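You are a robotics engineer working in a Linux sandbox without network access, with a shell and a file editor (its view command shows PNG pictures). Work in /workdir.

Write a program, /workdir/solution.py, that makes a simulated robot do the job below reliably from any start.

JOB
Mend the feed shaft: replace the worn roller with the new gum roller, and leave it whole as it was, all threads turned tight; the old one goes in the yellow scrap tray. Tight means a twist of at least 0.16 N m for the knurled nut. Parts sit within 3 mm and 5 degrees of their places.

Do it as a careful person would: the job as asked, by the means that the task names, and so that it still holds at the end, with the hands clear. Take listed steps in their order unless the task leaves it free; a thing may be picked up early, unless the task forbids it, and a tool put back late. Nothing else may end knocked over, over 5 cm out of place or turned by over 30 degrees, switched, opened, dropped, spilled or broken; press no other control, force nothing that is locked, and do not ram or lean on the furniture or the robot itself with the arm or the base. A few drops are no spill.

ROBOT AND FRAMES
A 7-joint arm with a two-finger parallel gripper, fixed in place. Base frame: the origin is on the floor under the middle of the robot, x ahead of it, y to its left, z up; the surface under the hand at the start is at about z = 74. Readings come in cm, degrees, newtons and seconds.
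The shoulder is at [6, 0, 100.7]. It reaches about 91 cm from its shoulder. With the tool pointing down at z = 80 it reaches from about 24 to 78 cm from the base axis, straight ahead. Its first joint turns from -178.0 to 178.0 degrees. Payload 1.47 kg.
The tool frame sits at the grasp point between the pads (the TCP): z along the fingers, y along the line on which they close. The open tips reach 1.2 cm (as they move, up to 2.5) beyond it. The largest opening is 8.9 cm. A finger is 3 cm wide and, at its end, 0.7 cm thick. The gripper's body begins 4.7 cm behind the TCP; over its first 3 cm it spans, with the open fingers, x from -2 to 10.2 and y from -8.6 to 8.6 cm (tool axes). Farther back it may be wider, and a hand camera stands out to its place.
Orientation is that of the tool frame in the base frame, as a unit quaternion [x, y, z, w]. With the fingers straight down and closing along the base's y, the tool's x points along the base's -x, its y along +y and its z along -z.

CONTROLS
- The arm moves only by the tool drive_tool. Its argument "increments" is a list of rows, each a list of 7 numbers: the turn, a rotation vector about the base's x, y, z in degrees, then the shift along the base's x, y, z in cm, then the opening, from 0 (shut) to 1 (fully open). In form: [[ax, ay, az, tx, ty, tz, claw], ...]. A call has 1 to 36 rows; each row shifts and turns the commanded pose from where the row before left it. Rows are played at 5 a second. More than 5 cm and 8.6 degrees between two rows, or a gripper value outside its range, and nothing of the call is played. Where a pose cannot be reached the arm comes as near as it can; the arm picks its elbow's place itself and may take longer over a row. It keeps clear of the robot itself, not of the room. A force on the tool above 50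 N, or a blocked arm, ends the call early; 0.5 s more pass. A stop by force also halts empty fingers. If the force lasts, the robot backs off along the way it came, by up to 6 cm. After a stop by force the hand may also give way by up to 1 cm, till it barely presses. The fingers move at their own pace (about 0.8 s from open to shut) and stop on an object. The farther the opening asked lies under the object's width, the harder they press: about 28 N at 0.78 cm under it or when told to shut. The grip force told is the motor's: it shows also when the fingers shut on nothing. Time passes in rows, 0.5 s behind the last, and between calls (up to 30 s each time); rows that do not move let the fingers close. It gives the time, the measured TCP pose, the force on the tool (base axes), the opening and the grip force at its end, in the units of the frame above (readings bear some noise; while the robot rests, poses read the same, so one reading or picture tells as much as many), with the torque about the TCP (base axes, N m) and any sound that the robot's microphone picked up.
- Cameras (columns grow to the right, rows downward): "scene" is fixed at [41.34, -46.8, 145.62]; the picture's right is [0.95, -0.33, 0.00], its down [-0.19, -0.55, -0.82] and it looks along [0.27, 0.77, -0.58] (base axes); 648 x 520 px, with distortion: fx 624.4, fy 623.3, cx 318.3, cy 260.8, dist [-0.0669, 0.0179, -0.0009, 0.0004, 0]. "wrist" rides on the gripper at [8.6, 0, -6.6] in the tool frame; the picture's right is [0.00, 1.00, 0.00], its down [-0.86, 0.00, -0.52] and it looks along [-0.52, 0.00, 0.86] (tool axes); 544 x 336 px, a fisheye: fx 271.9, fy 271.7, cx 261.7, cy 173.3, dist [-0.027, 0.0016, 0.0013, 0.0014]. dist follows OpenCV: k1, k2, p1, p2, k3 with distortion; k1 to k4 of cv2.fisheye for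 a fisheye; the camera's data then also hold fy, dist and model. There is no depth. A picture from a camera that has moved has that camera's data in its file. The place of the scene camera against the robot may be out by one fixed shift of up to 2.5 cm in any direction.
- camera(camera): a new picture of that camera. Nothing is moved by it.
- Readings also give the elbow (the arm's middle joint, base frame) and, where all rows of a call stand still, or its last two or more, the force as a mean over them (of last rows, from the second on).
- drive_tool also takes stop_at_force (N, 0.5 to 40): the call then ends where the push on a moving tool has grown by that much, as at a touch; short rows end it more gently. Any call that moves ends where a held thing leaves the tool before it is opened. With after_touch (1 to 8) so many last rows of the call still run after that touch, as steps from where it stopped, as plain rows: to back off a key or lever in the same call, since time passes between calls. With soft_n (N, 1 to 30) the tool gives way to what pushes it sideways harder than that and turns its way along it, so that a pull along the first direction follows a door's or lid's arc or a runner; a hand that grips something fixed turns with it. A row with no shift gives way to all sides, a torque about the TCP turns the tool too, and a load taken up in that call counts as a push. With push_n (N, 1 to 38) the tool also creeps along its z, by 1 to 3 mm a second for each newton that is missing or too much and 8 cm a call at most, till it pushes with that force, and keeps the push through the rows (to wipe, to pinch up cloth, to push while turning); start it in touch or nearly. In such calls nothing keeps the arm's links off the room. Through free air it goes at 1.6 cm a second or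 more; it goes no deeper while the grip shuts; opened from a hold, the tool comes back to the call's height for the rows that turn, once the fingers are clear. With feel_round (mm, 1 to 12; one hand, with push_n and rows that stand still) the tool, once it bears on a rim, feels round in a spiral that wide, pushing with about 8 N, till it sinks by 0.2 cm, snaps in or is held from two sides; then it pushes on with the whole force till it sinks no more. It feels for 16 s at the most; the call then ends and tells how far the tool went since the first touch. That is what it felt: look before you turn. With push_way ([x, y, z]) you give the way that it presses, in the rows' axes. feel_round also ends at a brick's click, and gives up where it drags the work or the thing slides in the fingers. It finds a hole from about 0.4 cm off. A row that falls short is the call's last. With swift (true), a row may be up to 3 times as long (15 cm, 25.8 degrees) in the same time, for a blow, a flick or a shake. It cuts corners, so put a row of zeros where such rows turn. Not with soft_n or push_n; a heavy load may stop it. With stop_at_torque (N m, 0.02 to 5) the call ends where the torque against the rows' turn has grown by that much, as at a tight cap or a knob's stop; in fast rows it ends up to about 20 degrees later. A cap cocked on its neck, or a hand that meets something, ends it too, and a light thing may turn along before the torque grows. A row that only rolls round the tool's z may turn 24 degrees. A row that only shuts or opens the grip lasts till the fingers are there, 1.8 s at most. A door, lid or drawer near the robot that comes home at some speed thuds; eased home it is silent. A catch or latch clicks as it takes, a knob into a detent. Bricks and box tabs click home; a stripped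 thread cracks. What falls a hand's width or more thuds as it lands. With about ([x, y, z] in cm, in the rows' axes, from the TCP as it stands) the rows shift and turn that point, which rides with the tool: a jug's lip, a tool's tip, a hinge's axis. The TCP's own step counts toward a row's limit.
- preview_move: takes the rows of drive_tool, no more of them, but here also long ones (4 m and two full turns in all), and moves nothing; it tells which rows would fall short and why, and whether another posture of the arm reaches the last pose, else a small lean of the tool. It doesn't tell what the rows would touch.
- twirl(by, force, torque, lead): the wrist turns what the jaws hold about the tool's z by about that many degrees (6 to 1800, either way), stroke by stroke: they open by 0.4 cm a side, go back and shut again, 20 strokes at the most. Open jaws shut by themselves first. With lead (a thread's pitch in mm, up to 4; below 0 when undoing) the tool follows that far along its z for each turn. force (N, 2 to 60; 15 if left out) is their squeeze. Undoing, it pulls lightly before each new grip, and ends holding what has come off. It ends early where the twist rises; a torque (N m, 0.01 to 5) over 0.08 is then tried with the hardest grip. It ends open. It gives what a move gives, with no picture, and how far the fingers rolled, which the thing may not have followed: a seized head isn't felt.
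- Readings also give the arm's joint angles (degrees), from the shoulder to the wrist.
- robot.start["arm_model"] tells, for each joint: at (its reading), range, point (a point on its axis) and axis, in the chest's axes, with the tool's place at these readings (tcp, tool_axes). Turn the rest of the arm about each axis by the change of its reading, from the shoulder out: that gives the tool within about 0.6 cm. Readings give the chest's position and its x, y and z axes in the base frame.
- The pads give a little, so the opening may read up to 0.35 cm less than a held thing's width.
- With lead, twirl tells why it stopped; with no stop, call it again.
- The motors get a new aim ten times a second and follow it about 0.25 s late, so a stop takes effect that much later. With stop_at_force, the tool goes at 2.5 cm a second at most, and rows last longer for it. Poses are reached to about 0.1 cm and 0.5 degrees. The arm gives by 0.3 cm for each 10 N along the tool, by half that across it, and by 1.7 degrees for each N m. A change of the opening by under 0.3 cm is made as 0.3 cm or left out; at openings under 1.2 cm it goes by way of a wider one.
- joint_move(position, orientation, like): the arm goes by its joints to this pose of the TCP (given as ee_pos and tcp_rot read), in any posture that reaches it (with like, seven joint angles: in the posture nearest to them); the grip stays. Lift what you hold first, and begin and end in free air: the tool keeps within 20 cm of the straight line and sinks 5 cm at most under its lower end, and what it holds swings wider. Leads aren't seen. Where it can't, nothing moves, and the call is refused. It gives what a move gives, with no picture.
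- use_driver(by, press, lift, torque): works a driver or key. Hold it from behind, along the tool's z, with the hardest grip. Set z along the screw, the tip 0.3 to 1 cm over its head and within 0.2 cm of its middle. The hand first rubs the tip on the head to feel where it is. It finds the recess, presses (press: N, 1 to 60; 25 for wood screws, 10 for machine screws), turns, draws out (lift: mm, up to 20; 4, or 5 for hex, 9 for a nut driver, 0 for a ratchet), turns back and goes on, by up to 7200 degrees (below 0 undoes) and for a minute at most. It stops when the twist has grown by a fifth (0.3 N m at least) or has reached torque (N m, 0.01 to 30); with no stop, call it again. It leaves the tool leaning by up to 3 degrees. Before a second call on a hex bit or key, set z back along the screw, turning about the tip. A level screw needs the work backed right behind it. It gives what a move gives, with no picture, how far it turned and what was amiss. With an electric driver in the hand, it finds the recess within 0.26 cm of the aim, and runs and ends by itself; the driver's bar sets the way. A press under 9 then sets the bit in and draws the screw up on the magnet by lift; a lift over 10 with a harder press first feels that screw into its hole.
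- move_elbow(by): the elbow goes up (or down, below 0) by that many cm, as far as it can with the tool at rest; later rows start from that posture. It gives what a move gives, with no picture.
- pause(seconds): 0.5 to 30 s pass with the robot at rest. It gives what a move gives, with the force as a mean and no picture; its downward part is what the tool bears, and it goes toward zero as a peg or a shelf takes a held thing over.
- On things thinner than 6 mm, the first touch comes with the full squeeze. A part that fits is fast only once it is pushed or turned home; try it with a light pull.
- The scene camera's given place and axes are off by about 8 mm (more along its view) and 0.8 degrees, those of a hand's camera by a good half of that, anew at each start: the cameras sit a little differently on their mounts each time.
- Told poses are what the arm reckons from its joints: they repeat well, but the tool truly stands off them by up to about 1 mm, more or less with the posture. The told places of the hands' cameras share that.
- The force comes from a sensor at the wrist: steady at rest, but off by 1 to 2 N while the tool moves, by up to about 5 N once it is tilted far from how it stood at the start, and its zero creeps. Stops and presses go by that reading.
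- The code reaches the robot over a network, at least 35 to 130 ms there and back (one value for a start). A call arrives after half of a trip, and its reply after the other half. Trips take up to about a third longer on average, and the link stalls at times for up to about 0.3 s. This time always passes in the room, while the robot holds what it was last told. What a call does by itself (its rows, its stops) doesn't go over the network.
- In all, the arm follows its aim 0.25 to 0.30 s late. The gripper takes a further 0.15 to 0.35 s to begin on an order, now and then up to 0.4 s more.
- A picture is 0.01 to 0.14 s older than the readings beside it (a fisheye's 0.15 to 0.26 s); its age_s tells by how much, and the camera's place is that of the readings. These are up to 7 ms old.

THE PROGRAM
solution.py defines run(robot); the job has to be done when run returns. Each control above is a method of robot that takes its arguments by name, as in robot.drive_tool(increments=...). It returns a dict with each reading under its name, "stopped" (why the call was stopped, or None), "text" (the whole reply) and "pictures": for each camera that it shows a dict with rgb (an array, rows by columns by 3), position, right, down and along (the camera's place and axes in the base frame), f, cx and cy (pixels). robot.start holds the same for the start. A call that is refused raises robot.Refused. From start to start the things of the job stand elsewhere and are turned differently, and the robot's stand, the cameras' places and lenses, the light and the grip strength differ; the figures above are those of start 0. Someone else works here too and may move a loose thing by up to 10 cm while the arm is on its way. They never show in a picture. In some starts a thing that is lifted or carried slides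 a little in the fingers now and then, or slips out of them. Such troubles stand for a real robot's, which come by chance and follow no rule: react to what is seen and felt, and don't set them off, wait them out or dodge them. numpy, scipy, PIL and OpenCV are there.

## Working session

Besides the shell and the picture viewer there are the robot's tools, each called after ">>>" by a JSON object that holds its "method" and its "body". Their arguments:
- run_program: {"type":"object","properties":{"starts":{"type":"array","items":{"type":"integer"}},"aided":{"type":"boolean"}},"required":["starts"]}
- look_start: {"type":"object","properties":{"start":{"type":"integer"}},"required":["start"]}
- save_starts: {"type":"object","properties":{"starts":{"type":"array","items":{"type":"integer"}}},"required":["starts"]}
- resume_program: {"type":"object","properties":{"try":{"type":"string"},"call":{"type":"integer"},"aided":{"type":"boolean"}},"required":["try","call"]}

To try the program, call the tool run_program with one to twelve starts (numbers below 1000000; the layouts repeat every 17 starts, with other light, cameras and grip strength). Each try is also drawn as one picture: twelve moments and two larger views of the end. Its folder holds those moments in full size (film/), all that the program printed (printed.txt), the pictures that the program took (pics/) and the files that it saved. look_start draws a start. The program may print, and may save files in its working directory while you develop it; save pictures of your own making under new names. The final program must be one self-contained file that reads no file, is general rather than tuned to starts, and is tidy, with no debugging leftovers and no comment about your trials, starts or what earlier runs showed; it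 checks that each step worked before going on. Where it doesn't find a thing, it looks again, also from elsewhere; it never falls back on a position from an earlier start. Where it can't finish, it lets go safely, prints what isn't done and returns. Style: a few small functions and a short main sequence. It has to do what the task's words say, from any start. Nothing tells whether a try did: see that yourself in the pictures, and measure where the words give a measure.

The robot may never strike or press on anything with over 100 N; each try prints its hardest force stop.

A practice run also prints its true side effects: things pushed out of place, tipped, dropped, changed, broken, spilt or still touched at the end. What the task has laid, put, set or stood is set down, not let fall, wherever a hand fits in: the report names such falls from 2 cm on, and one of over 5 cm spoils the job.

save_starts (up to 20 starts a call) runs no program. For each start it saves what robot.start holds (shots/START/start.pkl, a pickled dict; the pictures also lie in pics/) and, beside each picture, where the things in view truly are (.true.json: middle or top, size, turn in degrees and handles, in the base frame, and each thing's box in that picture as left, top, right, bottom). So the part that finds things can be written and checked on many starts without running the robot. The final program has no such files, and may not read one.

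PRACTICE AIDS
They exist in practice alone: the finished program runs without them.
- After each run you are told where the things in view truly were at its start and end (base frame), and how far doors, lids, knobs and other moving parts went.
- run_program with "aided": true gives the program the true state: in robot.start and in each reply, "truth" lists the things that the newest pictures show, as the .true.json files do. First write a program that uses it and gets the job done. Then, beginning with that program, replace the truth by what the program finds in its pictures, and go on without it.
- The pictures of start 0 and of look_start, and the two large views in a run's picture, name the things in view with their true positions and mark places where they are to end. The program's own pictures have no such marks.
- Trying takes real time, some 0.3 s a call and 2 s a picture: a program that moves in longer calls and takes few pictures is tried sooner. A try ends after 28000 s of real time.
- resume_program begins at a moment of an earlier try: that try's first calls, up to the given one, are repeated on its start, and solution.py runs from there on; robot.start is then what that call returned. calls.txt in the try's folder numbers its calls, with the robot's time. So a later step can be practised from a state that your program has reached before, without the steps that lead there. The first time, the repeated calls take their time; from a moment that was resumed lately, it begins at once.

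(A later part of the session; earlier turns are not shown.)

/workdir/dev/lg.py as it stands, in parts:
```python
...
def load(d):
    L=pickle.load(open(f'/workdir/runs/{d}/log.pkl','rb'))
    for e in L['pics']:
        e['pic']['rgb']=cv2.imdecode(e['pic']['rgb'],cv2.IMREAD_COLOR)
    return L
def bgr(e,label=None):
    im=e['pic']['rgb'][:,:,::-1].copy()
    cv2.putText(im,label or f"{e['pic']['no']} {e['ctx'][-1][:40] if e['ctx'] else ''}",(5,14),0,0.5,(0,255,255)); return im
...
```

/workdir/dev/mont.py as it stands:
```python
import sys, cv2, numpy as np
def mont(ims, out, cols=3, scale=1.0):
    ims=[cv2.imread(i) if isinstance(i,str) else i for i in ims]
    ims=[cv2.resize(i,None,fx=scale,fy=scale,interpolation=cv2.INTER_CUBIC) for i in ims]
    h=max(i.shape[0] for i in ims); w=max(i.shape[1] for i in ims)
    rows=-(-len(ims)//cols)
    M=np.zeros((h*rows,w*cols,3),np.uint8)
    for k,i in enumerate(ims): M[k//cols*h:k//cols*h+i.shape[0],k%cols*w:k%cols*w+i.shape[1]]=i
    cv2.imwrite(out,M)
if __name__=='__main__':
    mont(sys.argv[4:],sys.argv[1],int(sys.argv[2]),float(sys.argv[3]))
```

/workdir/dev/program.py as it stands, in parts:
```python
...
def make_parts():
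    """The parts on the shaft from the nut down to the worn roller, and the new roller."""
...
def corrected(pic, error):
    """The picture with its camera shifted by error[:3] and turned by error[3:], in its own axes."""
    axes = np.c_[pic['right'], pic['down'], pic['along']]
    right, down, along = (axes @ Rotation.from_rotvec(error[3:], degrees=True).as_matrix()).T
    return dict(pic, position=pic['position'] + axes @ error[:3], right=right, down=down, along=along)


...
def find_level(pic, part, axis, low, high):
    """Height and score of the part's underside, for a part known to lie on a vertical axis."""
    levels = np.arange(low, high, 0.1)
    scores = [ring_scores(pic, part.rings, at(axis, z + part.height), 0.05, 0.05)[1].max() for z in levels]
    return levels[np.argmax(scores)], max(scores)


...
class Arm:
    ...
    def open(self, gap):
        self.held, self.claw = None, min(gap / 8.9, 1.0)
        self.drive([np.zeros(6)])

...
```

```bash
cd /workdir && cat -n dev/program.py | sed -n 420,900p
```

```text
   420	LOOKOUTS = [(10, 11), (10, -11), (10, -32), (10, 32), (22, 0)]
   421	
   422	
   423	def overview(arm, centre, inward, left):
   424	    """A picture from high above, looking straight down."""
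   425	    arm.travel(at(beside(centre, inward, left), TABLE + 34), 180, -30, offset=np.zeros(3))
   426	    return arm.look()
   427	
   428	
   429	def stack_guesses(arm):
   430	    """Likely places of the shaft: from the start pictures first, then from a look round."""
   431	    guesses = [find_stack(pic) for pic in arm.robot.start['pictures'].values()]
   432	    yield from (place for place, score in sorted(guesses, key=lambda g: -g[1]) if score > 0.4)
   433	    for bearing in np.radians([0, -40, 40]):
   434	        centre = SHOULDER + 52 * np.array([np.cos(bearing), np.sin(bearing), 0])
   435	        place, score = find_stack(overview(arm, centre, 10, 0))
   436	        if score > 0.3:
   437	            yield place
   438	
   439	
   440	def unwind(arm, place):
   441	    """Take the plain posture: elbow up and the last joint mid-range."""
   442	    tcp, rotation = hand_pose(at(beside(place, 10, 11), TABLE + 34), 180, -30, np.zeros(3))
   443	    try:
   444	        arm.state = arm.robot.joint_move(position=tcp.tolist(), orientation=rotation.as_quat().tolist(),
   445	                                         like=[float(heading(tcp)), 0, 0, 90, 0, 70, 0])
   446	    except arm.robot.Refused:
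   447	        arm.state = arm.robot.move_elbow(by=30)
   448	
   449	
   450	def find_shaft(arm):
   451	    """The shaft's tip, confirmed in two overviews, and those overviews."""
   452	    for guess in stack_guesses(arm):
   453	        unwind(arm, guess)
   454	        pics = [overview(arm, guess, *lookout) for lookout in LOOKOUTS[:2]]
   455	        (first, score1), (second, score2) = [find_tip(pic, guess, 12) for pic in pics]
   456	        if min(score1, score2) > 0.15 and apart(first, second) < 3:
   457	            return (first + second) / 2, pics
   458	    raise Trouble('the shaft was not found')
   459	
   460	
   461	def calibrate(arm, tip):
   462	    """Find the tip's exact place and the wrist camera's mounting error from views all round the tip."""
   463	    pics = []
   464	    for swing, inward, height in ((180, 7, 6), (225, 0, 4), (135, 6, 9), (90, 0, 4), (SWING, 5, 10), (SWING, 0, 4)):
   465	        arm.move(beside(tip, inward, 0) + height * UP, swing, 0)
   466	        pics.append(arm.look())
   467	
   468	    def misfit(x, pixels):
   469	        misses = [project(corrected(pic, x[2:]), at(x, TIP)) - seen for pic, seen in zip(pics, pixels)]
   470	        return np.r_[np.ravel(misses) / 0.7, x[2:] / [0.4, 0.4, 1.0, 0.4, 0.4, 0.4]]
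   471	
   472	    pixels = [project(pic, find_tip(pic, tip, 3)[0]) for pic in pics]
   473	    x = least_squares(misfit, np.r_[tip[:2], np.zeros(6)], args=(pixels,), loss='soft_l1').x
   474	    views = [corrected(pic, x[2:]) for pic in pics]
   475	    pixels = [project(view, refine(view, TIP_RINGS, at(x, TIP))) for view in views]
   476	    x = least_squares(misfit, x, args=(pixels,), loss='soft_l1').x
   477	    if np.median(abs(misfit(x, pixels)[:-6])) > 3:
   478	        raise Trouble('the views of the shaft do not agree')
   479	    arm.camera_error = x[2:]
   480	    return at(x, TIP)
   481	
   482	
   483	def spot_part(pic, bench, part, centre, span):
   484	    """Foot and score of the best match to a loose part, leaving out places where other things are."""
   485	    places, scores = ring_scores(pic, part.rings, at(centre, TABLE + part.height), span, 0.1 if span < 15 else 0.15)
   486	    others = [p.foot for p in bench.parts if p is not part and p.foot is not None and not p.on_shaft]
   487	    for place in [bench.shaft, *others]:
   488	        scores[apart(places, place) < 3] = 0
   489	    for _ in range(8):
   490	        top, score = best_place(places, scores)
   491	        circle = grid(top, part.width / 2, 0.2)
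   492	        face = colours(pic, circle)[abs(apart(circle, top) - 0.38 * part.width) < 0.2]
   493	        if (is_red(face).mean() > 0.5) == part.red:
   494	            return at(top, TABLE), score
   495	        scores[apart(places, top) < 1.5] = 0
   496	    return at(centre, TABLE), 0
   497	
   498	
   499	def search_part(arm, bench, part, pics=()):
   500	    """Look over the whole bench for a loose part, from one lookout after another."""
   501	    best, best_score = None, 0.25
   502	    for k, lookout in enumerate(LOOKOUTS):
   503	        pic = pics[k] if k < len(pics) else overview(arm, bench.shaft, *lookout)
   504	        foot, score = spot_part(pic, bench, part, bench.shaft, 45)
   505	        if score > best_score:
   506	            best, best_score = foot, score
   507	        if best_score > 0.4 and k > 0:
   508	            break
   509	    if best is None:
   510	        raise Trouble(f'the {part.name} was not found')
   511	    part.foot, part.on_shaft = best, False
   512	
   513	
   514	def search_tray(arm, bench, pics=()):
   515	    for k, lookout in enumerate(LOOKOUTS):
   516	        tray = find_tray(pics[k] if k < len(pics) else overview(arm, bench.shaft, *lookout), bench.shaft, 50)
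   517	        if tray is not None:
   518	            return tray
   519	    raise Trouble('the scrap tray was not found')
   520	
   521	
   522	def survey(arm, parts):
   523	    """Find the shaft, the tray, the new roller and the free part of the bench."""
   524	    tip, pics = find_shaft(arm)
   525	    shaft = calibrate(arm, tip)
   526	    pics = [corrected(pic, arm.camera_error) for pic in pics]
   527	    bench = Bench(parts, shaft, pics)
   528	    for part in parts[:-1]:
   529	        part.foot = at(shaft, part.seat)
   530	    bench.tray = search_tray(arm, bench, pics)
   531	    search_part(arm, bench, parts[-1], pics)
   532	    bench.mark_loose(bench.tray, 10.5)
   533	    bench.mark_loose(parts[-1].foot, 3.8)
   534	    return bench
   535	
   536	
   537	def sight(arm, bench, part, height, swing, tilt, offset=None):
   538	    """Hover over where the part should lie and return where it is seen, or None."""
   539	    arm.travel(at(part.foot, TABLE + part.height + height), swing, tilt, offset)
   540	    pic = arm.look()
   541	    foot, score = spot_part(pic, bench, part, part.foot, 12)
   542	    if score < 0.3:
   543	        return None
   544	    return at(refine(pic, part.rings, foot + part.height * UP), TABLE)
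   545	
   546	
   547	def home_in(arm, bench, part):
   548	    """Close in on a loose part until two looks agree on its place. Returns grip and swing for it."""
   549	    for _ in range(6):
   550	        grip, swing = bench.choose_grip(part)
   551	        planned = part.foot
   552	        far = sight(arm, bench, part, 10, swing, grip.tilt, foot_offset(part, grip))
   553	        if far is None:
   554	            search_part(arm, bench, part)
   555	            continue
   556	        part.foot = far
   557	        near = sight(arm, bench, part, 5, swing, grip.tilt) if apart(far, planned) < 1.5 else None
   558	        if near is not None and apart(near, far) < 0.4:
   559	            part.foot = (near + far) / 2
   560	            return grip, swing
   561	    raise Trouble(f'the {part.name} was not seen lying still')
   562	
   563	
   564	def level_on_shaft(arm, bench, part):
   565	    """Height of the part's underside on the shaft as seen from above, or None if it is not there."""
   566	    level, score = find_level(arm.look(), part, bench.shaft, part.seat - 0.6, TIP + 0.3)
   567	    return level if score > 0.2 else None
   568	
   569	
   570	# ---------------------------------------------------------------- handling parts
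   571	
   572	def grasp(arm, part, swing, tilt):
   573	    """Come down round a part from just above it and grip it."""
   574	    arm.open(part.width + 1.6)
   575	    arm.move(at(part.foot, min(arm.foot[2], TRAVEL if part.on_shaft else TABLE + 4)), swing, tilt, within=0.1)
   576	    arm.shift_to(part.foot[2], step=0.5, stop_at_force=6)
   577	    if arm.foot[2] > part.foot[2] + 0.6:
   578	        raise Trouble(f'the hand met something on its way to the {part.name}')
   579	    arm.move(part.foot, swing, tilt, within=0.08)
   580	    arm.close(part)
   581	
   582	
   583	def unscrew(arm, bench, nut):
   584	    """Turn the nut until it comes off its thread in the fingers."""
   585	    for _ in range(8):
   586	        if 'come off' in arm.twirl(-1800, 0.6):
   587	            arm.held, arm.claw = nut, 0.0
   588	            arm.offset = arm.rotation.inv().apply(at(bench.shaft, arm.foot[2]) - arm.tcp)
   589	            return
   590	    raise Trouble('the nut does not come off')
   591	
   592	
   593	def take_off(arm, bench, part):
   594	    """Draw the topmost part off the shaft."""
   595	    arm.travel(at(bench.shaft, TRAVEL), SWING, part.grip.tilt, foot_offset(part, part.grip))
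   596	    grasp(arm, part, SWING, part.grip.tilt)
   597	    if part is bench.parts[0]:
   598	        unscrew(arm, bench, part)
   599	    for force in (15, 25, 30):
   600	        if not arm.shift_to(TRAVEL, step=0.5, stop_at_force=force):
   601	            part.on_shaft = False
   602	            return
   603	    raise Trouble(f'the {part.name} sticks on the shaft')
   604	
   605	
   606	def set_down(arm, part, foot, swing, tilt):
   607	    """Lower the held part until it stands on what is under it, and let go."""
   608	    arm.move(at(foot, TABLE + 5), swing, tilt)
   609	    if not arm.shift_to(foot[2] - 1.0, step=0.25, stop_at_force=3) or arm.foot[2] > foot[2] + 1.5:
   610	        arm.shift_to(TABLE + 8)
   611	        raise Trouble(f'the {part.name} did not come to rest where it should')
   612	    part.foot = at(arm.foot, foot[2])
   613	    arm.open(part.width + 1.0)
   614	    arm.shift_to(TABLE + 8)
   615	
   616	
   617	def park(arm, bench, part, grip=None):
   618	    """Stand the held part on a free place of the bench, after a look that the place is still free."""
   619	    grip = grip or part.grip
   620	    for _ in range(5):
   621	        spot = bench.free_spot(part, grip)
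   622	        arm.travel(at(spot, TABLE + 11), SWING, grip.tilt)
   623	        blue = blueness(colours(arm.look(), grid(spot, 2.6, 0.2)))
   624	        if np.mean(blue < np.percentile(blue, 90) - 0.35) < 0.1:
   625	            return set_down(arm, part, spot, SWING, grip.tilt)
   626	        bench.blocked.append(spot)
   627	    raise Trouble(f'there is no place for the {part.name}')
   628	
   629	
   630	def fetch(arm, bench, part):
   631	    """Get the part into the hand with its own grip, from the shaft or from the bench."""
   632	    if part.on_shaft:
   633	        return take_off(arm, bench, part)
   634	    for _ in range(3):
   635	        grip, swing = home_in(arm, bench, part)
   636	        grasp(arm, part, swing, grip.tilt)
   637	        arm.shift_to(TABLE + 6)
   638	        if grip is part.grip:
   639	            return
   640	        park(arm, bench, part, grip)
   641	    raise Trouble(f'there is no room to grip the {part.name}')
   642	
   643	
   644	def scrap(arm, bench, part):
   645	    """Stand the held part in the middle of the tray."""
   646	    tilt = part.grip.tilt
   647	    ahead = hand_rotation(heading(bench.tray) + SWING, 0).apply([-1, 0, 0])
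   648	    for _ in range(4):
   649	        arm.travel(at(bench.tray - 6 * ahead, TRAVEL), SWING, tilt)
   650	        seen = find_tray(arm.look(), bench.tray, 25)
   651	        if seen is None:
   652	            seen = search_tray(arm, bench)
   653	        moved, bench.tray = apart(seen, bench.tray) > 1.5, seen
   654	        if not moved:
   655	            arm.travel(at(bench.tray + 0.8 * ahead, TABLE + 8), SWING, tilt)
   656	            return set_down(arm, part, bench.tray + 0.8 * ahead, SWING, tilt)
   657	    raise Trouble('the tray was not seen standing still')
   658	
   659	
   660	def find_bore(arm, bench, part):
   661	    """Lower the held part over the shaft's tip, trying further places round it while it lands on the tip."""
   662	    tilt = part.grip.tilt
   663	    arm.travel(at(bench.shaft, TRAVEL), SWING, tilt)
   664	    if tilt == 0:
   665	        level, score = find_level(arm.look(), part, arm.foot, arm.foot[2] - 1.2, arm.foot[2] + 0.5)
   666	        if score > 0.25:
   667	            arm.offset = arm.rotation.inv().apply(at(arm.foot, level) - arm.tcp)
   668	    hover = TIP + 1.0
   669	    axes = hand_rotation(heading(bench.shaft) + SWING, 0)
   670	    for x, y in ((0, 0), (1, 0), (-1, 0), (0, 1), (0, -1), (1, 1), (-1, -1), (1, -1), (-1, 1), (2, 0), (-2, 0)):
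   671	        arm.move(at(bench.shaft + axes.apply([0.2 * x, 0.2 * y, 0]), hover), SWING, tilt, within=0.05)
   672	        arm.shift_to(TIP - 1.0, step=0.1, stop_at_force=5)
   673	        if arm.foot[2] < TIP - 0.4:
   674	            return
   675	        hover = arm.foot[2] + 0.5
   676	        arm.shift_to(hover)
   677	    raise Trouble(f'the {part.name} does not go over the tip')
   678	
   679	
   680	def thread_on(arm, bench, part):
   681	    """Put the held part on the shaft, lead it down to its seat and let go."""
   682	    find_bore(arm, bench, part)
   683	    for force in (10, 14, 18, 22, 26, 26):
   684	        arm.shift_to(part.seat - 0.5, step=0.25, soft_n=1.5, stop_at_force=force)
   685	        if arm.foot[2] < part.seat + 1.1:
   686	            break
   687	    else:
   688	        raise Trouble(f'the {part.name} does not slide down to its seat')
   689	    part.foot, part.on_shaft = at(bench.shaft, part.seat), True
   690	    arm.open(part.width + 1.6)
   691	    arm.shift_to(TRAVEL)
   692	    level = level_on_shaft(arm, bench, part)
   693	    if level is not None and level > part.seat + 0.5:
   694	        raise Trouble(f'the {part.name} is not on its seat')
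   695	
   696	
   697	def screw_on(arm, bench, nut):
   698	    """Start the held nut on its thread and turn it down until it is tight."""
   699	    find_bore(arm, bench, nut)
   700	    nut.foot, nut.on_shaft = at(bench.shaft, THREAD_START), True
   701	    for _ in range(7):
   702	        tight = 'torque' in arm.twirl(1800, NUT_TORQUE)
   703	        level, _ = find_level(arm.look(), nut, bench.shaft, nut.seat - 0.6, TIP + 0.3)
   704	        if tight and level < nut.seat + 0.3:
   705	            return
   706	        if tight:
   707	            break
   708	    raise Trouble('the nut is not tight on its seat')
   709	
   710	
   711	def put_aside(arm, bench, part):
   712	    """After trouble: put down whatever is held, rise, and see where the part is now."""
   713	    arm.held = None
   714	    arm.drive([np.zeros(6)] * 3)
   715	    if arm.claw == 0 and arm.gap > 1.8:
   716	        if apart(arm.foot, bench.shaft) < 1 and arm.foot[2] < TIP - 0.4:
   717	            arm.shift_to(part.seat - 0.5, step=0.25, soft_n=1.5, stop_at_force=15)
   718	        else:
   719	            part.on_shaft = False
   720	            return park(arm, bench, part, part.grip._replace(tilt=round(arm.angles()[1])))
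   721	    arm.open(part.width + 1.6)
   722	    arm.travel(at(bench.shaft, TRAVEL), SWING, 0, foot_offset(part, Grip(0, 0, 0.2)))
   723	    level = level_on_shaft(arm, bench, part)
   724	    if level is None:
   725	        search_part(arm, bench, part)
   726	    else:
   727	        part.foot, part.on_shaft = at(bench.shaft, max(level, part.seat)), True
   728	
   729	
   730	def bring(arm, bench, part, deliver):
   731	    """Fetch a part and deliver it, starting over when that goes wrong."""
   732	    for _ in range(5):
   733	        try:
   734	            fetch(arm, bench, part)
   735	            return deliver(arm, bench, part)
   736	        except Trouble as trouble:
   737	            print(f'{trouble}; trying again')
   738	            put_aside(arm, bench, part)
   739	            if deliver is thread_on and part.on_shaft and part.foot[2] < part.seat + 0.4:
   740	                return
   741	    raise Trouble(f'the {part.name} could not be handled')
   742	
   743	
   744	def withdraw(arm):
   745	    """Lower anything still held until it is borne, let go, and take the hand clear."""
   746	    arm.held = None
   747	    if arm.claw == 0 and arm.gap > 1.8:
   748	        arm.shift_to(TABLE - 1, step=0.3, stop_at_force=4)
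   749	    arm.open(arm.gap + 1.0)
   750	    arm.shift_to(max(TRAVEL, arm.foot[2]))
   751	    arm.drive([[0, 0, 0, *(beside(arm.tcp, 4, 0) - arm.tcp + 2 * UP)]] * 3)
   752	
   753	
   754	def run(robot):
   755	    arm, parts = Arm(robot), make_parts()
   756	    nut, *upper, worn, new = parts
   757	    steps = [(part, park) for part in (nut, *upper)] + [(worn, scrap)]
   758	    steps += [(part, thread_on) for part in (new, *reversed(upper))] + [(nut, screw_on)]
   759	    try:
   760	        bench = survey(arm, parts)
   761	        while steps:
   762	            bring(arm, bench, *steps[0])
   763	            steps.pop(0)
   764	        print('Done: the roller is replaced and the nut is tight.')
   765	    except (Trouble, robot.Refused) as trouble:
   766	        print(f'Stopped: {trouble}. Not done:', '; '.join(f'{do.__name__} {part.name}' for part, do in steps))
   767	    withdraw(arm)
```

```bash
cd /workdir && cat dev/hook.py && cat dev/stats.py && cat dev/lg.py && cat dev/short.sh && ls runs dev
```

```text
# ================= development hook =================
import pickle as _pk, time as _tm, traceback as _tb, functools as _ft
_LOG = open('log.txt', 'w'); _PICS = []; _CTX = []; _ST = {}
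def _w(*a):
    print(*a, file=_LOG); _LOG.flush()
def _fmt(v):
    if isinstance(v, Part): return v.name
    if isinstance(v, (Arm, Bench)): return ''
    if isinstance(v, dict): return 'pic%s' % v.get('no', '')
    if isinstance(v, np.ndarray): return str(np.round(v, 2).tolist()) if v.size < 10 else 'arr'
    if isinstance(v, (float, np.floating)): return '%.2f' % v
    if isinstance(v, (tuple, list)): return '(' + ','.join(_fmt(x) for x in v) + ')'
    if callable(v): return v.__name__
    return str(v)
_KNOWN = {'stopped', 'text', 'time', 'ee_pos', 'tcp_rot', 'wrist_force', 'torque', 'gripper_width', 'finger_force', 'joint angles', 'elbow', "joints allow a turn about the tool's z of", 'chest position', 'chest axes', 'truth', 'pictures', 'mean force', 'taken'}
class _Proxy:
    def __init__(s, r): s._r = r; s.start = r.start; s.Refused = r.Refused; s.n = 0; s.last = r.start
    def __getattr__(s, name):
        def call(**kw):
            s.n += 1
            try: r = getattr(s._r, name)(**kw)
            except s.Refused as e:
                _w(f'#{s.n} {name} REFUSED {e}'); raise
            arm = _ST.get('arm')
            if name == 'camera':
                pic = r['pictures'][kw['camera']]; pic['no'] = len(_PICS)
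                _PICS.append(dict(pic=dict(pic, rgb=cv2.imencode('.png', pic['rgb'])[1]), ctx=list(_CTX), truth=r.get('truth'), err=arm.camera_error.copy(), foot=arm.foot, state={k: s.last[k] for k in ('ee_pos', 'tcp_rot', 'gripper_width')}, call=s.n))
                tr = ''
                if r.get('truth') and _ST.get('part'):
                    key = _ST['part'].name.replace('new', 'gum')
                    tr = [(t['centre'], t['tilt']) for t in r['truth'] if key in t['name'] and 'centre' in t and t['centre'][2] != 78.5]
                _w(f'#{s.n} camera pic{len(_PICS) - 1}', tr)
                return r
            if 'ee_pos' in r: s.last = r
            inc = kw.pop('increments', None)
            what = f'{len(inc)}r {np.round(np.sum(inc, 0)[3:6], 2).tolist()}' if inc else ''
            foot = np.array(r['ee_pos']) + Rotation.from_quat(r['tcp_rot']).apply(arm.offset)
            z = Rotation.from_quat(r['tcp_rot']).as_matrix()
            _w(f"#{s.n} t{r['time']} {name[:5]} {what} {kw if name != 'joint_move' and kw else ''} foot{np.round(foot, 2).tolist()} lean{np.degrees(np.arcsin(z[2, 1])):.1f},{np.degrees(np.arctan2(-z[2, 0], -z[2, 2])):.1f} F{r.get('mean force', r['wrist_force'])} w{r['gripper_width']} q{np.round(r['joint angles']).astype(int).tolist()}".replace(', ', ','),
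               (r['stopped'] or '')[:110], {k: v for k, v in r.items() if k not in _KNOWN and not k.startswith('stopped')} or '')
            return r
        return call
def _trace(f):
    @_ft.wraps(f)
    def g(*a, **k):
        for v in a:
            if isinstance(v, Arm): _ST['arm'] = v
            if isinstance(v, Bench): _ST['bench'] = v
            if isinstance(v, Part) and f.__name__ == 'bring': _ST['part'] = v
        args = ' '.join(x for x in (_fmt(v) for v in a) if x)
        quiet = f.__name__ in _QUIET
        if not quiet: _w('>' * (len(_CTX) + 1), f.__name__, args)
        _CTX.append(f.__name__ + ' ' + args); t = _tm.process_time()
        try: r = f(*a, **k)
        except Exception as e:
            _w('!!', f.__name__, repr(e)); raise
        finally: _CTX.pop()
        if r is not None: _w('  =', f.__name__, args if quiet else '', '->', _fmt(r), '(%.1fs)' % (_tm.process_time() - t))
        if f.__name__ == 'calibrate': _w('  camera error', _fmt(a[0].camera_error))
        return r
    return g
_QUIET = ('find_tip', 'find_level', 'find_stack', 'find_tray', 'spot_part', 'choose_grip', 'free_spot')
for _n, _f in list(globals().items()):
    if callable(_f) and getattr(_f, '__code__', None) and not _n.startswith('_') and (_n in _QUIET or _f.__code__.co_varnames[:1] == ('arm',)) and _n != 'stack_guesses':
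        globals()[_n] = _trace(_f)
Bench.choose_grip = _trace(Bench.choose_grip); Bench.free_spot = _trace(Bench.free_spot)
_run = run
def run(robot):
    p = _Proxy(robot)
    try: (globals().get('_main') or _run)(p)
    except Exception as e: print("CRASH", repr(e)); _w(_tb.format_exc())
    b = _ST.get('bench')
    _pk.dump(dict(pics=_PICS, bench=b and dict(shaft=b.shaft, tray=b.tray, bare=b.bare)), open('log.pkl', 'wb'))
import re, sys, glob, numpy as np
for f in sorted(glob.glob(f'/workdir/runs/{sys.argv[1]}_start*/log.txt'), key=lambda f:int(re.search(r'start(\d+)',f)[1])):
    T=open(f).read()
    m=re.search(r'calibrate  -> \[(.*?)\]',T)
    if not m: print(f,'no calibration'); continue
    S=np.array(eval(m[1])); az=np.arctan2(S[1],S[0]-6)+np.radians(45); A=np.array([[np.cos(az),np.sin(az)],[-np.sin(az),np.cos(az)]])
    out=[]
    for blk in T.split('\n> bring ')[1:]:
        head=blk.split('\n')[0]
        if not head.endswith('_on'): continue
        L=blk.split('\n'); foot=lambda l: np.array(eval(re.search(r'foot(\[.*?\])',l)[1]))
        i0=[i for i,l in enumerate(L) if 'find_bore' in l]
        if not i0: continue
        tips=[foot(l) for l in L[i0[0]:] if re.search(r"'stop_at_force': [58]\}",l)]
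        soft=[l for l in L if 'soft_n' in l]
        last=foot(soft[-1]) if soft else (tips[-1] if tips else S)
        e=A@(last-S)[:2]
        out.append(f"{head[:3]} {'/'.join('%.1f'%(t[2]-92.9) for t in tips)} s{len(soft)} e{e[0]:+.2f},{e[1]:+.2f}")
    sc=[float(x) for x in re.findall(r'spot_part .* 12 -> \(.*\],([-0-9.]+)\)',T)]
    lv=[float(x) for x in re.findall(r'find_level .*92.9\] .* -> \(.*,([-0-9.]+)\)',T)]
    q=np.array([eval(x) for x in re.findall(r' q(\[.*?\])',T)])
    print(re.search(r'start\d+',f)[0],' | '.join(out),f'spot>={min(sc or [0])} lvl>={min(lv or [0])} q3max {abs(q[:,2]).max()} OOR {T.count("out of reach")}', set(re.findall(r'!! \w+ (.*)',T)) or '')
import pickle, cv2, numpy as np, sys, glob
sys.path.insert(0,'/workdir/dev')
from mont import mont
np.set_printoptions(precision=2,suppress=True,linewidth=200)
def load(d):
    L=pickle.load(open(f'/workdir/runs/{d}/log.pkl','rb'))
    for e in L['pics']:
        e['pic']['rgb']=cv2.imdecode(e['pic']['rgb'],cv2.IMREAD_COLOR)
    return L
def bgr(e,label=None):
    im=e['pic']['rgb'][:,:,::-1].copy()
    cv2.putText(im,label or f"{e['pic']['no']} {e['ctx'][-1][:40] if e['ctx'] else ''}",(5,14),0,0.5,(0,255,255)); return im
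if __name__=='__main__':
    L=load(sys.argv[1]); mont([bgr(L['pics'][int(i)]) for i in sys.argv[2:]],'/workdir/pics/m1.png',3,1.0)
sed -E "s/'stop_at_force'/saf/; s/out of reach, approached as far as the arm can/OOR/; s/stopped in row ([0-9]+): the force on the tool changed.*/STOP\1/; s/ drive / /; s/\[0.0,0.0,([-0-9.]+)\]/dz\1/; s/ \([0-9.]+s\)//; s/'soft_n': 1.5,/soft /; s/ +$//" | cut -c1-${1:-170}
dev:
base.py
base2.py
cam.py
geo.py
hook.py
lg.py
main_survey.py
mont.py
program.py
radii.py
short.sh
stats.py
t1.py
t2.py
t3.py
v1.py
vis.py

runs:
002_start0
003_start0
004_start0
005_start0
006_start0
007_start0
008_start0
009_start12
009_start13
009_start14
009_start15
009_start16
009_start3
009_start4
009_start5
009_start6
009_start9
010_start0
010_start1
010_start12
010_start14
010_start15
010_start5
010_start7
010_start8
011_start1
011_start12
011_start14
011_start3
011_start8
011_start9
```

```bash
cd /workdir && grep -n "bring new" runs/011_start1/log.txt | head; awk '/bring new/{f=1} f' runs/011_start1/log.txt | sh dev/short.sh 190 | head -50; cat runs/011_start1/printed.txt | head -20
```

```text
193:> bring new roller thread_on
> bring new roller thread_on
>> fetch new roller
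>>> home_in new roller
  = choose_grip new roller -> ((35,0.30,1.00),325)
>>>> sight new roller 10 325 35 [0.87, 0.0, 3.14]
#116 t393.4 3r dz12.59  foot[63.06,29.18,94.58] lean0.1,34.9 F[0.1,2.4,0.1] w5.56 q[14,18,6,102,38,44,104]
#117 t396.4 36r [4.81,-15.1,-0.03]  foot[63.08,24.79,94.63] lean-0.1,35.0 F[-0.4,1.5,1.5] w5.56 q[8,64,13,22,20,112,66]  {'OOR': 'row 11 (row 11: the arm is stretched; short by 0.4 cm and 6.
#118 t397.2 6r [0.67,-2.1,-0.0]  foot[63.01,24.73,94.54] lean-0.0,35.0 F[-0.7,1.6,1.6] w5.56 q[8,64,13,20,20,113,65]  {'OOR': 'row 1 (row 1: the arm is stretched; short by 0.4 cm and 6.0 deg
#119 t398.3 move_  {'by': 30} foot[62.99,24.73,94.57] lean-0.0,35.0 F[-0.7,1.6,1.5] w5.56 q[8,62,13,25,20,111,65]  {'OOR': 'row 1'}
#120 t399.1 32r [4.39,-12.92,0.03]  foot[62.91,24.68,94.49] lean-0.2,34.9 F[-0.7,1.7,1.2] w5.56 q[8,63,13,23,20,112,64]  {'OOR': 'row 1 (row 1: the arm is stretched; short by 0.4 cm and 6.0 
#121 t400.4 move_  {'by': 30} foot[62.9,24.69,94.52] lean-0.2,34.9 F[-0.7,1.6,1.4] w5.56 q[8,63,13,23,20,112,64]  {'OOR': 'row 1'}
#122 t401.2 32r [4.48,-12.89,0.08]  foot[62.78,24.66,94.55] lean-0.3,35.0 F[-0.5,1.7,1.3] w5.56 q[7,62,14,25,19,111,64]  {'OOR': 'row 1 (row 1: the arm is stretched; short by 0.4 cm and 6.0 
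#123 t402.3 move_  {'by': 30} foot[62.79,24.64,94.52] lean-0.3,35.0 F[-0.6,1.7,1.4] w5.56 q[7,62,14,25,19,111,64]  {'OOR': 'row 1'}
#124 t403.1 32r [4.59,-12.84,0.08]  foot[62.78,24.62,94.46] lean-0.3,34.9 F[-0.8,1.4,1.8] w5.56 q[8,63,14,24,18,112,64]  {'OOR': 'row 1 (row 1: the arm is stretched; short by 0.4 cm and 6.0 
#125 t404.3 move_  {'by': 30} foot[62.76,24.6,94.43] lean-0.3,34.9 F[-0.7,1.6,1.4] w5.56 q[8,63,14,23,18,112,64]  {'OOR': 'row 1'}
!! sight Trouble('the arm cannot reach a pose')
!! home_in Trouble('the arm cannot reach a pose')
!! fetch Trouble('the arm cannot reach a pose')
>> put_aside new roller
#126 t405.6 3r dz0.0  foot[62.76,24.6,94.44] lean-0.3,34.9 F[-0.72,1.6,1.39] w5.56 q[8,63,14,23,18,112,64]
#127 t406.6 1r dz0.0  foot[62.76,24.6,94.44] lean-0.3,34.9 F[-0.73,1.63,1.39] w6.16 q[8,63,14,23,18,112,64]
#128 t410.8 17r [-2.52,-23.93,-0.39]  foot[60.96,-0.21,94.7] lean0.1,-0.1 F[0.5,0.1,0.0] w6.16 q[17,16,-19,97,6,68,131]
>>> level_on_shaft new roller
#129 camera pic15 [([69.4, 10.5, 75.4], 0), ([46.1, -10.5, 75.4], 0)]
  = find_level pic15 new roller [61.02, -0.08, 92.9] 80.10 93.20 -> (90.40,0.15)
>>> search_part new roller
>>>> overview [61.02, -0.08, 92.9] 10 11
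#130 t417.8 25r [-9.93,11.14,10.78]  foot[51.13,10.91,107.98] lean0.1,-30.4 F[0.6,0.8,-0.9] w6.16 q[36,-26,-19,134,-14,42,10]
#131 camera pic16 [([69.4, 10.5, 75.4], 0), ([46.1, -10.5, 75.4], 0)]
  = overview  -> pic16
  = spot_part pic16 new roller [61.02, -0.08, 92.9] 45 -> ([69.12, 10.57, 74.0],0.44)
>>>> overview [61.02, -0.08, 92.9] 10 -11
#132 t420.4 6r [-0.12,-21.98,0.02]  foot[51.07,-11.19,108.0] lean-0.1,-29.9 F[0.8,0.0,-0.8] w6.16 q[18,-28,-28,133,-21,44,16]
#133 camera pic17 [([69.4, 10.5, 75.4], 0), ([46.1, -10.5, 75.4], 0)]
  = overview  -> pic17
  = spot_part pic17 new roller [61.02, -0.08, 92.9] 45 -> ([69.27, 10.42, 74.0],0.43)
>> fetch new roller
>>> home_in new roller
  = choose_grip new roller -> ((35,0.30,1.00),325)
>>>> sight new roller 10 325 35 [0.87, 0.0, 3.14]
#134 t427.6 29r [17.08,22.23,-10.33]  foot[69.13,10.5,94.56] lean-0.3,35.1 F[0.9,-0.6,-0.6] w6.16 q[48,18,-36,108,-23,32,-122]
#135 t428.9 3r [-0.0,0.06,-7.76]  foot[69.08,10.57,86.78] lean0.4,35.0 F[0.9,-0.4,-0.7] w6.16 q[46,25,-36,113,-24,21,-117]
#136 camera pic18 [([69.4, 10.5, 75.4], 0), ([46.1, -10.5, 75.4], 0)]
  = spot_part pic18 new roller [69.12, 10.57, 74.0] 12 -> ([69.32, 10.47, 74.0],0.50)
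  = sight  -> [69.3, 10.49, 74.0]
>>>> sight new roller 5 325 35
#137 t430.4 3r [0.23,-0.06,-4.98]  foot[69.32,10.46,81.8] lean-0.3,35.1 F[1.0,-0.6,-0.9] w6.16 q[46,32,-36,113,-22,15,-116]
#138 camera pic19 [([69.4, 10.5, 75.4], 0), ([46.1, -10.5, 75.4], 0)]
  = spot_part pic19 new roller [69.3, 10.49, 74.0] 12 -> ([69.3, 10.49, 74.0],0.47)
  = sight  -> [69.25, 10.49, 74.0]
the arm cannot reach a pose; trying again
the arm cannot reach a pose; trying again
Stopped: the arm cannot reach a pose. Not done: thread_on new roller; thread_on grooved pulley; thread_on gum roller; thread_on bearing; thread_on timing pulley; screw_on knurled nut
```

```bash
cd /workdir && sed -n 1,110p runs/011_start3/log.txt | sh dev/short.sh 170
```

```text
> survey (knurled nut,timing pulley,bearing,gum roller,grooved pulley,worn roller,new roller)
>> find_shaft
  = find_stack pic -> ([43.5, -51.0, 74.0],0.90)
  = find_stack pic -> ([42.5, -50.5, 74.0],0.84)
>>> unwind [43.5, -51.0, 74.0]
#1 t3.7 joint   foot[46.43,-36.43,107.99] lean0.1,-30.0 F[2.0,1.7,0.0] w8.88 q[-38,-9,-4,120,-2,39,1]
>>> overview [43.5, -51.0, 74.0] 10 11
#2 t4.8 2r [0.01,0.0,0.01]  foot[46.43,-36.43,108.0] lean0.1,-30.0 F[2.0,1.7,0.0] w8.88 q[-38,-9,-4,120,-1,39,0]
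#3 camera pic0
  = overview  -> pic0
>>> overview [43.5, -51.0, 74.0] 10 -11
#4 t6.9 6r [-17.72,-13.03,0.0]  foot[28.68,-49.48,107.99] lean-0.3,-29.8 F[2.4,1.7,0.1] w8.88 q[-48,-9,-16,119,-4,40,3]
#5 camera pic1
  = overview  -> pic1
  = find_tip pic0 [43.5, -51.0, 74.0] 12 -> ([43.8, -50.0, 92.9],0.44)
  = find_tip pic1 [43.5, -51.0, 74.0] 12 -> ([43.05, -50.8, 92.9],0.42)
  = find_shaft  -> ([43.42, -50.4, 92.9],(pic0,pic1))
>> calibrate [43.42, -50.4, 92.9]
#6 t9.0 6r [10.57,4.7,-9.09]  foot[39.29,-44.74,98.92] lean0.2,-0.1 F[0.1,-0.2,-0.2] w8.88 q[-47,16,-7,93,2,71,-1]
#7 camera pic2
#8 t11.4 8r [4.13,-5.66,-2.02]  foot[43.45,-50.46,96.88] lean-0.3,0.0 F[-0.1,0.0,-0.3] w8.88 q[-52,33,-1,72,1,76,-46]
#9 camera pic3
#10 t15.2 15r [-3.6,4.88,5.02]  foot[39.76,-45.53,101.91] lean0.1,-0.2 F[0.2,-0.2,-0.2] w8.88 q[-40,18,-16,86,5,77,42]
#11 camera pic4
#12 t17.5 8r [3.66,-4.87,-5.01]  foot[43.43,-50.43,96.87] lean-0.0,0.1 F[0.2,-0.1,-0.3] w8.88 q[-39,34,-21,72,12,76,84]
#13 camera pic5
#14 t19.9 8r [-2.99,4.04,6.03]  foot[40.41,-46.34,102.9] lean0.1,0.2 F[0.2,-0.1,-0.1] w8.88 q[-30,22,-31,81,12,80,128]
#15 camera pic6
#16 t21.2 3r [3.02,-4.06,-6.0]  foot[43.4,-50.44,96.85] lean-0.0,-0.2 F[0.0,-0.5,-0.4] w8.88 q[-36,35,-26,72,15,77,127]
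#17 camera pic7
  = find_tip pic2 [43.42, -50.4, 92.9] 3 -> ([43.28, -50.2, 92.9],0.46)
  = find_tip pic3 [43.42, -50.4, 92.9] 3 -> ([43.97, -50.25, 92.9],0.44)
  = find_tip pic4 [43.42, -50.4, 92.9] 3 -> ([42.97, -50.55, 92.9],0.44)
  = find_tip pic5 [43.42, -50.4, 92.9] 3 -> ([42.68, -50.95, 92.9],0.44)
  = find_tip pic6 [43.42, -50.4, 92.9] 3 -> ([42.32, -50.2, 92.9],0.43)
  = find_tip pic7 [43.42, -50.4, 92.9] 3 -> ([42.42, -50.45, 92.9],0.34)
  = calibrate  -> [43.13, -50.32, 92.9]
  camera error [0.17, 0.3, -0.83, -0.39, 0.14, -0.27]
>> search_tray (pic0,pic1)
  = find_tray pic0 [43.13, -50.32, 92.9] 50 -> [62.63, -32.57, 74.4]
  = search_tray  -> [62.63, -32.57, 74.4]
>> search_part new roller (pic0,pic1)
  = spot_part pic0 new roller [43.13, -50.32, 92.9] 45 -> ([31.28, -42.52, 74.0],0.42)
  = spot_part pic1 new roller [43.13, -50.32, 92.9] 45 -> ([31.13, -42.67, 74.0],0.50)
  = survey  ->
> bring knurled nut park
>> fetch knurled nut
>>> take_off knurled nut
#18 t23.3 2r [-0.27,0.12,0.41]  foot[43.18,-50.35,94.66] lean-0.0,-0.2 F[0.1,-0.3,-0.2] w8.88 q[-36,34,-26,72,15,77,127]
>>>> grasp knurled nut 45 0
#19 t24.8 1r dz0.0  foot[43.19,-50.36,94.66] lean-0.0,-0.2 F[0.1,-0.2,-0.24] w4.8 q[-36,34,-26,72,15,77,127]
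#20 t25.8 2r [-0.07,0.04,-0.06]  foot[43.1,-50.33,94.55] lean-0.1,0.4 F[0.0,-0.2,-0.3] w4.8 q[-36,34,-26,73,15,76,127]
#21 t27.9 7r dz-3.25 {saf: 6} foot[43.12,-50.26,91.37] lean-0.1,0.4 F[-0.1,-0.1,-0.3] w4.8 q[-35,34,-26,78,15,72,126]
#22 t28.9 2r [0.03,-0.07,-0.07]  foot[43.13,-50.38,91.4] lean-0.1,-0.1 F[0.1,-0.3,-0.1] w4.8 q[-35,35,-26,76,15,72,127]
#23 t30.6 2r dz0.0  foot[43.17,-50.23,91.34] lean0.2,-0.2 F[-0.49,1.74,0.5] w3.16 q[-35,35,-26,76,15,73,127]
>>>> unscrew knurled nut
#24 t102.2 twirl  {'by': -1800,'force': 25,'torque': 0.6,'lead': -1.5} foot[43.03,-50.26,91.79] lean-0.1,0.7 F[0.02,-0.25,-0.22] w4.76 q[-62,32,11,78,-7,70,-161]  {'finge
#25 t167.1 twirl  {'by': -1800,'force': 25,'torque': 0.6,'lead': -1.5} foot[43.02,-50.23,92.06] lean0.7,1.0 F[0.35,-0.19,-0.64] w4.76 q[-60,31,9,79,-4,70,-163]  {'fingers
#26 t214.4 twirl  {'by': -1800,'force': 25,'torque': 0.6,'lead': -1.5} foot[43.01,-50.21,92.75] lean0.6,0.9 F[0.3,-0.3,-0.5] w3.16 q[-59,31,8,78,-4,71,-163] it has come o
#27 t215.9 4r dz1.85 {saf: 15} foot[43.12,-50.28,94.64] lean0.6,0.9 F[0.2,-0.1,-0.8] w3.16 q[-59,30,8,75,-4,74,-163]
>> park knurled nut
  = choose_grip new roller -> ((35,0.30,1.00),45)
  = free_spot knurled nut (0,0,0.20) -> [38.63, -39.82, 74.0]
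#28 t223.9 36r [-3.55,8.09,-0.03]  foot[39.56,-42.11,94.58] lean-0.1,0.4 F[0.2,-0.4,-0.6] w3.16 q[-30,14,-24,100,7,68,65]
#29 t226.8 11r [-0.99,2.25,-0.01]  foot[38.6,-40.03,94.6] lean0.0,0.2 F[0.2,-0.3,-0.6] w3.16 q[-22,10,-30,106,6,66,131]
#30 t228.2 4r [0.04,0.21,-9.6]  foot[38.55,-39.81,84.98] lean-0.0,-0.2 F[0.2,-0.2,-0.5] w3.16 q[-23,16,-29,114,10,52,128]
#31 camera pic8 [([38.5, -39.8, 85.6], 1)]
>>> set_down knurled nut [38.63, -39.82, 74.0] 45 0
#32 t229.6 3r [0.07,-0.0,-5.98]  foot[38.65,-39.84,79.0] lean-0.0,-0.1 F[0.1,-0.3,-0.3] w3.16 q[-25,23,-28,117,15,44,125]
#33 t234.5 24r dz-6.0 {saf: 3} foot[38.7,-39.88,74.07] lean-0.0,-0.1 F[0.2,-0.3,-0.2] w3.16 q[-28,28,-23,118,18,38,123] STOP22
#34 t236.0 1r dz0.0  foot[38.69,-39.88,74.07] lean-0.0,-0.1 F[0.11,-0.18,-0.53] w4.16 q[-28,28,-23,118,18,38,123]
#35 t237.0 2r dz7.93  foot[38.69,-39.82,81.96] lean-0.0,-0.1 F[0.3,-0.3,-0.3] w4.16 q[-25,19,-27,116,12,48,127]
> bring timing pulley park
>> fetch timing pulley
>>> take_off timing pulley
#36 t238.3 3r dz12.64  foot[38.72,-39.84,94.62] lean-0.1,-0.1 F[0.3,0.1,-0.3] w4.16 q[-22,10,-30,106,5,66,132]
#37 t239.9 4r [4.53,-10.51,-0.15]  foot[43.13,-50.23,94.61] lean-0.1,0.0 F[0.2,-0.3,-0.2] w4.16 q[-34,34,-29,73,16,77,126]
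>>>> grasp timing pulley 45 0
#38 t241.1 1r dz0.0  foot[43.12,-50.24,94.59] lean-0.1,0.0 F[0.26,-0.29,-0.28] w5.84 q[-34,34,-29,73,16,77,126]
#39 t242.2 2r [0.01,-0.09,0.0]  foot[43.1,-50.48,94.6] lean-0.1,0.0 F[0.3,-0.2,-0.3] w5.84 q[-34,35,-29,72,16,77,126]
#40 t243.2 2r [0.03,0.15,-0.01]  foot[43.16,-50.22,94.61] lean0.4,0.1 F[0.2,-0.3,-0.2] w5.84 q[-34,35,-29,72,17,78,126]
#41 t244.3 2r [-0.02,-0.09,-0.02]  foot[43.13,-50.33,94.61] lean-0.1,0.0 F[0.3,-0.4,-0.4] w5.84 q[-34,34,-29,72,16,77,126]
#42 t247.1 11r dz-5.41 {saf: 6} foot[43.14,-50.31,89.18] lean0.0,-0.0 F[0.1,0.0,-0.2] w5.84 q[-33,36,-29,79,18,69,125]
#43 t248.2 2r [-0.01,-0.01,0.02]  foot[43.11,-50.43,89.18] lean0.0,-0.0 F[0.3,-0.4,-0.2] w5.84 q[-33,36,-29,79,18,69,125]
#44 t249.2 2r [0.02,0.11,0.02]  foot[43.17,-50.31,89.29] lean-0.1,0.0 F[0.3,-0.3,-0.3] w5.84 q[-33,36,-29,79,18,69,125]
#45 t251.4 2r dz0.0  foot[43.17,-50.22,89.3] lean0.1,-0.0 F[0.25,0.21,1.03] w4.16 q[-33,36,-29,79,18,69,125]
#46 t254.3 11r dz5.4 {saf: 15} foot[43.06,-50.34,94.55] lean0.0,-0.0 F[0.2,-0.3,-1.0] w4.16 q[-34,34,-30,73,17,77,126]
>> park timing pulley
  = choose_grip new roller -> ((35,0.30,1.00),45)
  = free_spot timing pulley (0,0,0.20) -> [31.13, -53.32, 74.0]
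#47 t255.9 4r [-11.91,-2.98,0.05]  foot[31.18,-53.3,94.58] lean0.0,-0.0 F[0.5,-0.5,-0.8] w4.16 q[-37,27,-35,85,16,73,125]
#48 t257.3 4r [-0.04,-0.01,-9.58]  foot[31.17,-53.3,84.98] lean0.0,-0.0 F[0.2,-0.3,-0.9] w4.16 q[-39,31,-31,94,18,59,123]
#49 camera pic9 [([31.2, -53.2, 86.0], 0)]
>>> set_down timing pulley [31.13, -53.32, 74.0] 45 0
#50 t258.7 3r [-0.03,-0.01,-5.98]  foot[31.1,-53.28,79.05] lean-0.1,0.1 F[0.2,-0.2,-0.9] w4.16 q[-40,36,-30,98,22,52,122]
#51 t263.9 25r dz-6.05 {saf: 3} foot[31.14,-53.34,74.01] lean-0.1,0.1 F[0.4,-0.4,0.0] w4.16 q[-41,41,-28,98,25,47,120] STOP23
#52 t265.2 1r dz0.0  foot[31.14,-53.34,74.0] lean-0.1,0.1 F[0.3,-0.29,-0.3] w5.24 q[-41,41,-28,98,25,47,120]
#53 t266.2 2r dz8.0  foot[31.17,-53.26,82.0] lean-0.1,0.2 F[0.9,-0.1,-0.5] w5.24 q[-39,34,-32,96,21,56,122]
> bring bearing park
>> fetch bearing
>>> take_off bearing
#54 t267.6 3r dz12.6  foot[31.12,-53.32,94.61] lean-0.2,0.2 F[0.3,-0.3,-0.1] w5.24 q[-38,27,-35,85,16,73,126]
#55 t269.2 4r [11.96,2.9,-0.02]  foot[43.14,-50.33,94.53] lean0.2,-0.2 F[0.2,-0.4,-0.3] w5.24 q[-34,35,-30,72,17,78,126]
>>>> grasp bearing 45 0
#56 t270.5 1r dz0.0  foot[43.12,-50.34,94.53] lean0.2,-0.2 F[0.22,-0.39,-0.27] w4.84 q[-34,35,-30,72,17,78,126]
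#57 t271.6 2r [0.0,0.03,0.0]  foot[43.15,-50.26,94.55] lean0.3,0.3 F[0.1,-0.3,-0.2] w4.84 q[-34,34,-30,72,17,77,126]
#58 t274.8 13r dz-6.45 {saf: 6} foot[43.18,-50.27,88.05] lean0.2,0.2 F[0.7,-0.1,-0.2] w4.84 q[-33,37,-29,80,19,68,124]
#59 t275.9 2r [-0.04,-0.04,0.05]  foot[43.05,-50.37,88.09] lean-0.3,0.1 F[0.3,-0.2,-0.2] w4.84 q[-32,36,-29,81,18,67,125]
#60 t276.9 2r [0.08,0.03,0.01]  foot[43.2,-50.3,88.13] lean0.2,-0.2 F[0.5,-0.4,-0.1] w4.84 q[-33,37,-29,80,18,68,125]
#61 t278.6 2r dz0.0  foot[43.24,-50.25,88.14] lean0.2,-0.1 F[0.53,0.46,-0.04] w3.16 q[-33,37,-29,80,18,68,125]
```

```bash
cd /workdir && cat > dev/t4.py <<'EOF'
import sys; sys.path.insert(0,'/workdir/dev')
from lg import *
import program as P
parts=P.make_parts(); byname={p.name:p for p in parts}
order=['new roller','grooved pulley','gum roller','bearing','timing pulley','knurled nut']
ims=[]
for d in ['011_start3','011_start8','011_start9','011_start12','011_start14']:
    L=load(d); S=L['bench']['shaft']; out=[]
    for e in L['pics']:
        if e['ctx'] and e['ctx'][-1].startswith('level_on_shaft'):
            nm=e['ctx'][-1][15:]; pic=P.corrected(e['pic'],e['err']); p=byname[nm]; q=byname[order[order.index(nm)+1]]
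            a=P.find_level(pic,p,S,p.seat-.6,P.TIP+.3); b=P.find_level(pic,q,S,q.seat-.6,P.TIP+.3)
            out.append(f"{nm[:3]} {a[0]-p.seat:+.1f} {a[1]:.2f} (next {b[0]-q.seat:+.1f} {b[1]:.2f})")
            if d in('011_start3',): ims.append(bgr(e))
    print(d,' | '.join(out))
mont(ims,'/workdir/pics/m1.png',3,1.0)
EOF
python3 dev/t4.py; python3 - <<'EOF'
import pickle,json,glob
s=pickle.load(open('/workdir/shots/0/start.pkl','rb'))
print([j['range'] for j in s['arm_model']['joints']] if 'joints' in s['arm_model'] else s['arm_model'])
t=json.load(open(glob.glob('/workdir/shots/0/pics/*scene.true.json')[0]))
for x in (t if isinstance(t,list) else t.get('things',t)): print({k:v for k,v in x.items() if k!='box'})
EOF
```

```text
011_start3 new -0.2 0.38 (next +7.5 0.05) | gro -0.0 0.36 (next +7.0 0.04) | gum -0.2 0.42 (next -0.3 0.09) | bea -0.1 0.40 (next -0.6 0.14) | tim -0.1 0.38 (next +0.3 0.09)
011_start8 new +0.2 0.37 (next +7.7 0.09) | gro -0.1 0.34 (next +7.8 0.04) | gum -0.2 0.45 (next -0.6 0.12) | bea +0.1 0.42 (next -0.2 0.12) | tim +0.2 0.39 (next +0.5 0.12)
011_start9 new -0.0 0.27 (next +7.5 0.07) | gro +0.1 0.37 (next +4.7 0.04) | gum -0.0 0.42 (next -0.6 0.12) | bea -0.1 0.39 (next -0.4 0.12) | tim -0.2 0.39 (next -0.2 0.10)
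011_start12 new -0.4 0.41 (next +8.3 0.07) | gro -0.2 0.32 (next +5.4 0.06) | gum -0.4 0.44 (next -0.6 0.09) | bea -0.0 0.40 (next -0.3 0.08) | tim +0.2 0.38 (next -0.6 0.07)
011_start14 new -0.2 0.35 (next +4.1 0.06) | gro -0.0 0.30 (next +7.3 0.08) | gum -0.2 0.37 (next -0.4 0.10) | bea -0.1 0.39 (next -0.4 0.13) | tim -0.1 0.34 (next -0.1 0.15)
{'at': [64.01, -30.82, -37.16, 101.82, -18.54, 102.93, -153.32], 'range': [[-175.0, 175.0], [-116.0, 118.0], [-175.0, 175.0], [-3.0, 181.0], [-175.0, 175.0], [-95.0, 178.0], [-175.0, 175.0]], 'point': [[6.0, 0.0, 0.0], [6.0, 0.0, 0.0], [-0.58, -13.49, 25.16], [3.85, -11.65, 27.31], [33.31, 0.39, 42.13], [33.31, 0.39, 42.13], [40.11, 3.8, 32.43]], 'axis': [[0.0, 0.0, 1.0], [-0.8989, 0.4382, 0.0], [-0.2245, -0.4605, 0.8588], [-0.489, 0.8155, 0.3095], [0.871, 0.4373, 0.2237], [-0.4486, 0.8937, -0.0004], [0.0002, -0.0003, -1.0]], 'slides': [False, False, False, False, False, False, False], 'tcp': [40.11, 3.79, 17.45], 'tool_axes': [[-1.0, 0.0003, -0.0002], [0.0003, 1.0, -0.0003], [0.0002, -0.0003, -1.0]]}
{'name': 'shaft bearing', 'centre': [66.0, 20.0, 78.5], 'size': [3.2, 3.2, 1.1], 'yaw': -90.0, 'tilt': 0, 'foot_top_z': [78.0, 79.1]}
{'name': 'brass spacer', 'centre': [66.0, 20.0, 79.9], 'size': [2.2, 2.2, 1.6], 'yaw': -90.0, 'tilt': 0, 'foot_top_z': [79.1, 80.7]}
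{'name': 'gum roller', 'centre': [56.4, 22.4, 75.4], 'size': [4.6, 4.6, 2.8], 'yaw': -96.0, 'tilt': 0, 'foot_top_z': [74.0, 76.8]}
{'name': 'grooved pulley', 'centre': [66.0, 20.0, 84.4], 'size': [3.7, 3.7, 1.8], 'yaw': -90.0, 'tilt': 0, 'foot_top_z': [83.5, 85.3]}
{'name': 'gum roller', 'centre': [66.0, 20.0, 86.7], 'size': [4.6, 4.6, 2.8], 'yaw': -90.0, 'tilt': 0, 'foot_top_z': [85.3, 88.1]}
{'name': 'shaft bearing', 'centre': [66.0, 20.0, 88.6], 'size': [3.2, 3.2, 1.1], 'yaw': -90.0, 'tilt': 0, 'foot_top_z': [88.1, 89.2]}
{'name': 'timing pulley', 'centre': [66.0, 20.0, 90.2], 'size': [4.2, 4.2, 2.0], 'yaw': -90.0, 'tilt': 0, 'foot_top_z': [89.2, 91.2]}
{'name': 'knurled nut', 'centre': [66.0, 20.0, 92.0], 'size': [3.2, 3.2, 1.4], 'yaw': -90.0, 'tilt': 0, 'foot_top_z': [91.3, 92.7]}
{'name': 'worn roller', 'centre': [66.0, 20.0, 82.1], 'size': [4.6, 4.6, 2.8], 'yaw': -90.0, 'tilt': 0, 'foot_top_z': [80.7, 83.5]}
{'name': 'yellow scrap tray', 'top': [67.0, 46.0, 74.4], 'size': [14.8, 10.8], 'yaw': -90.0}
```

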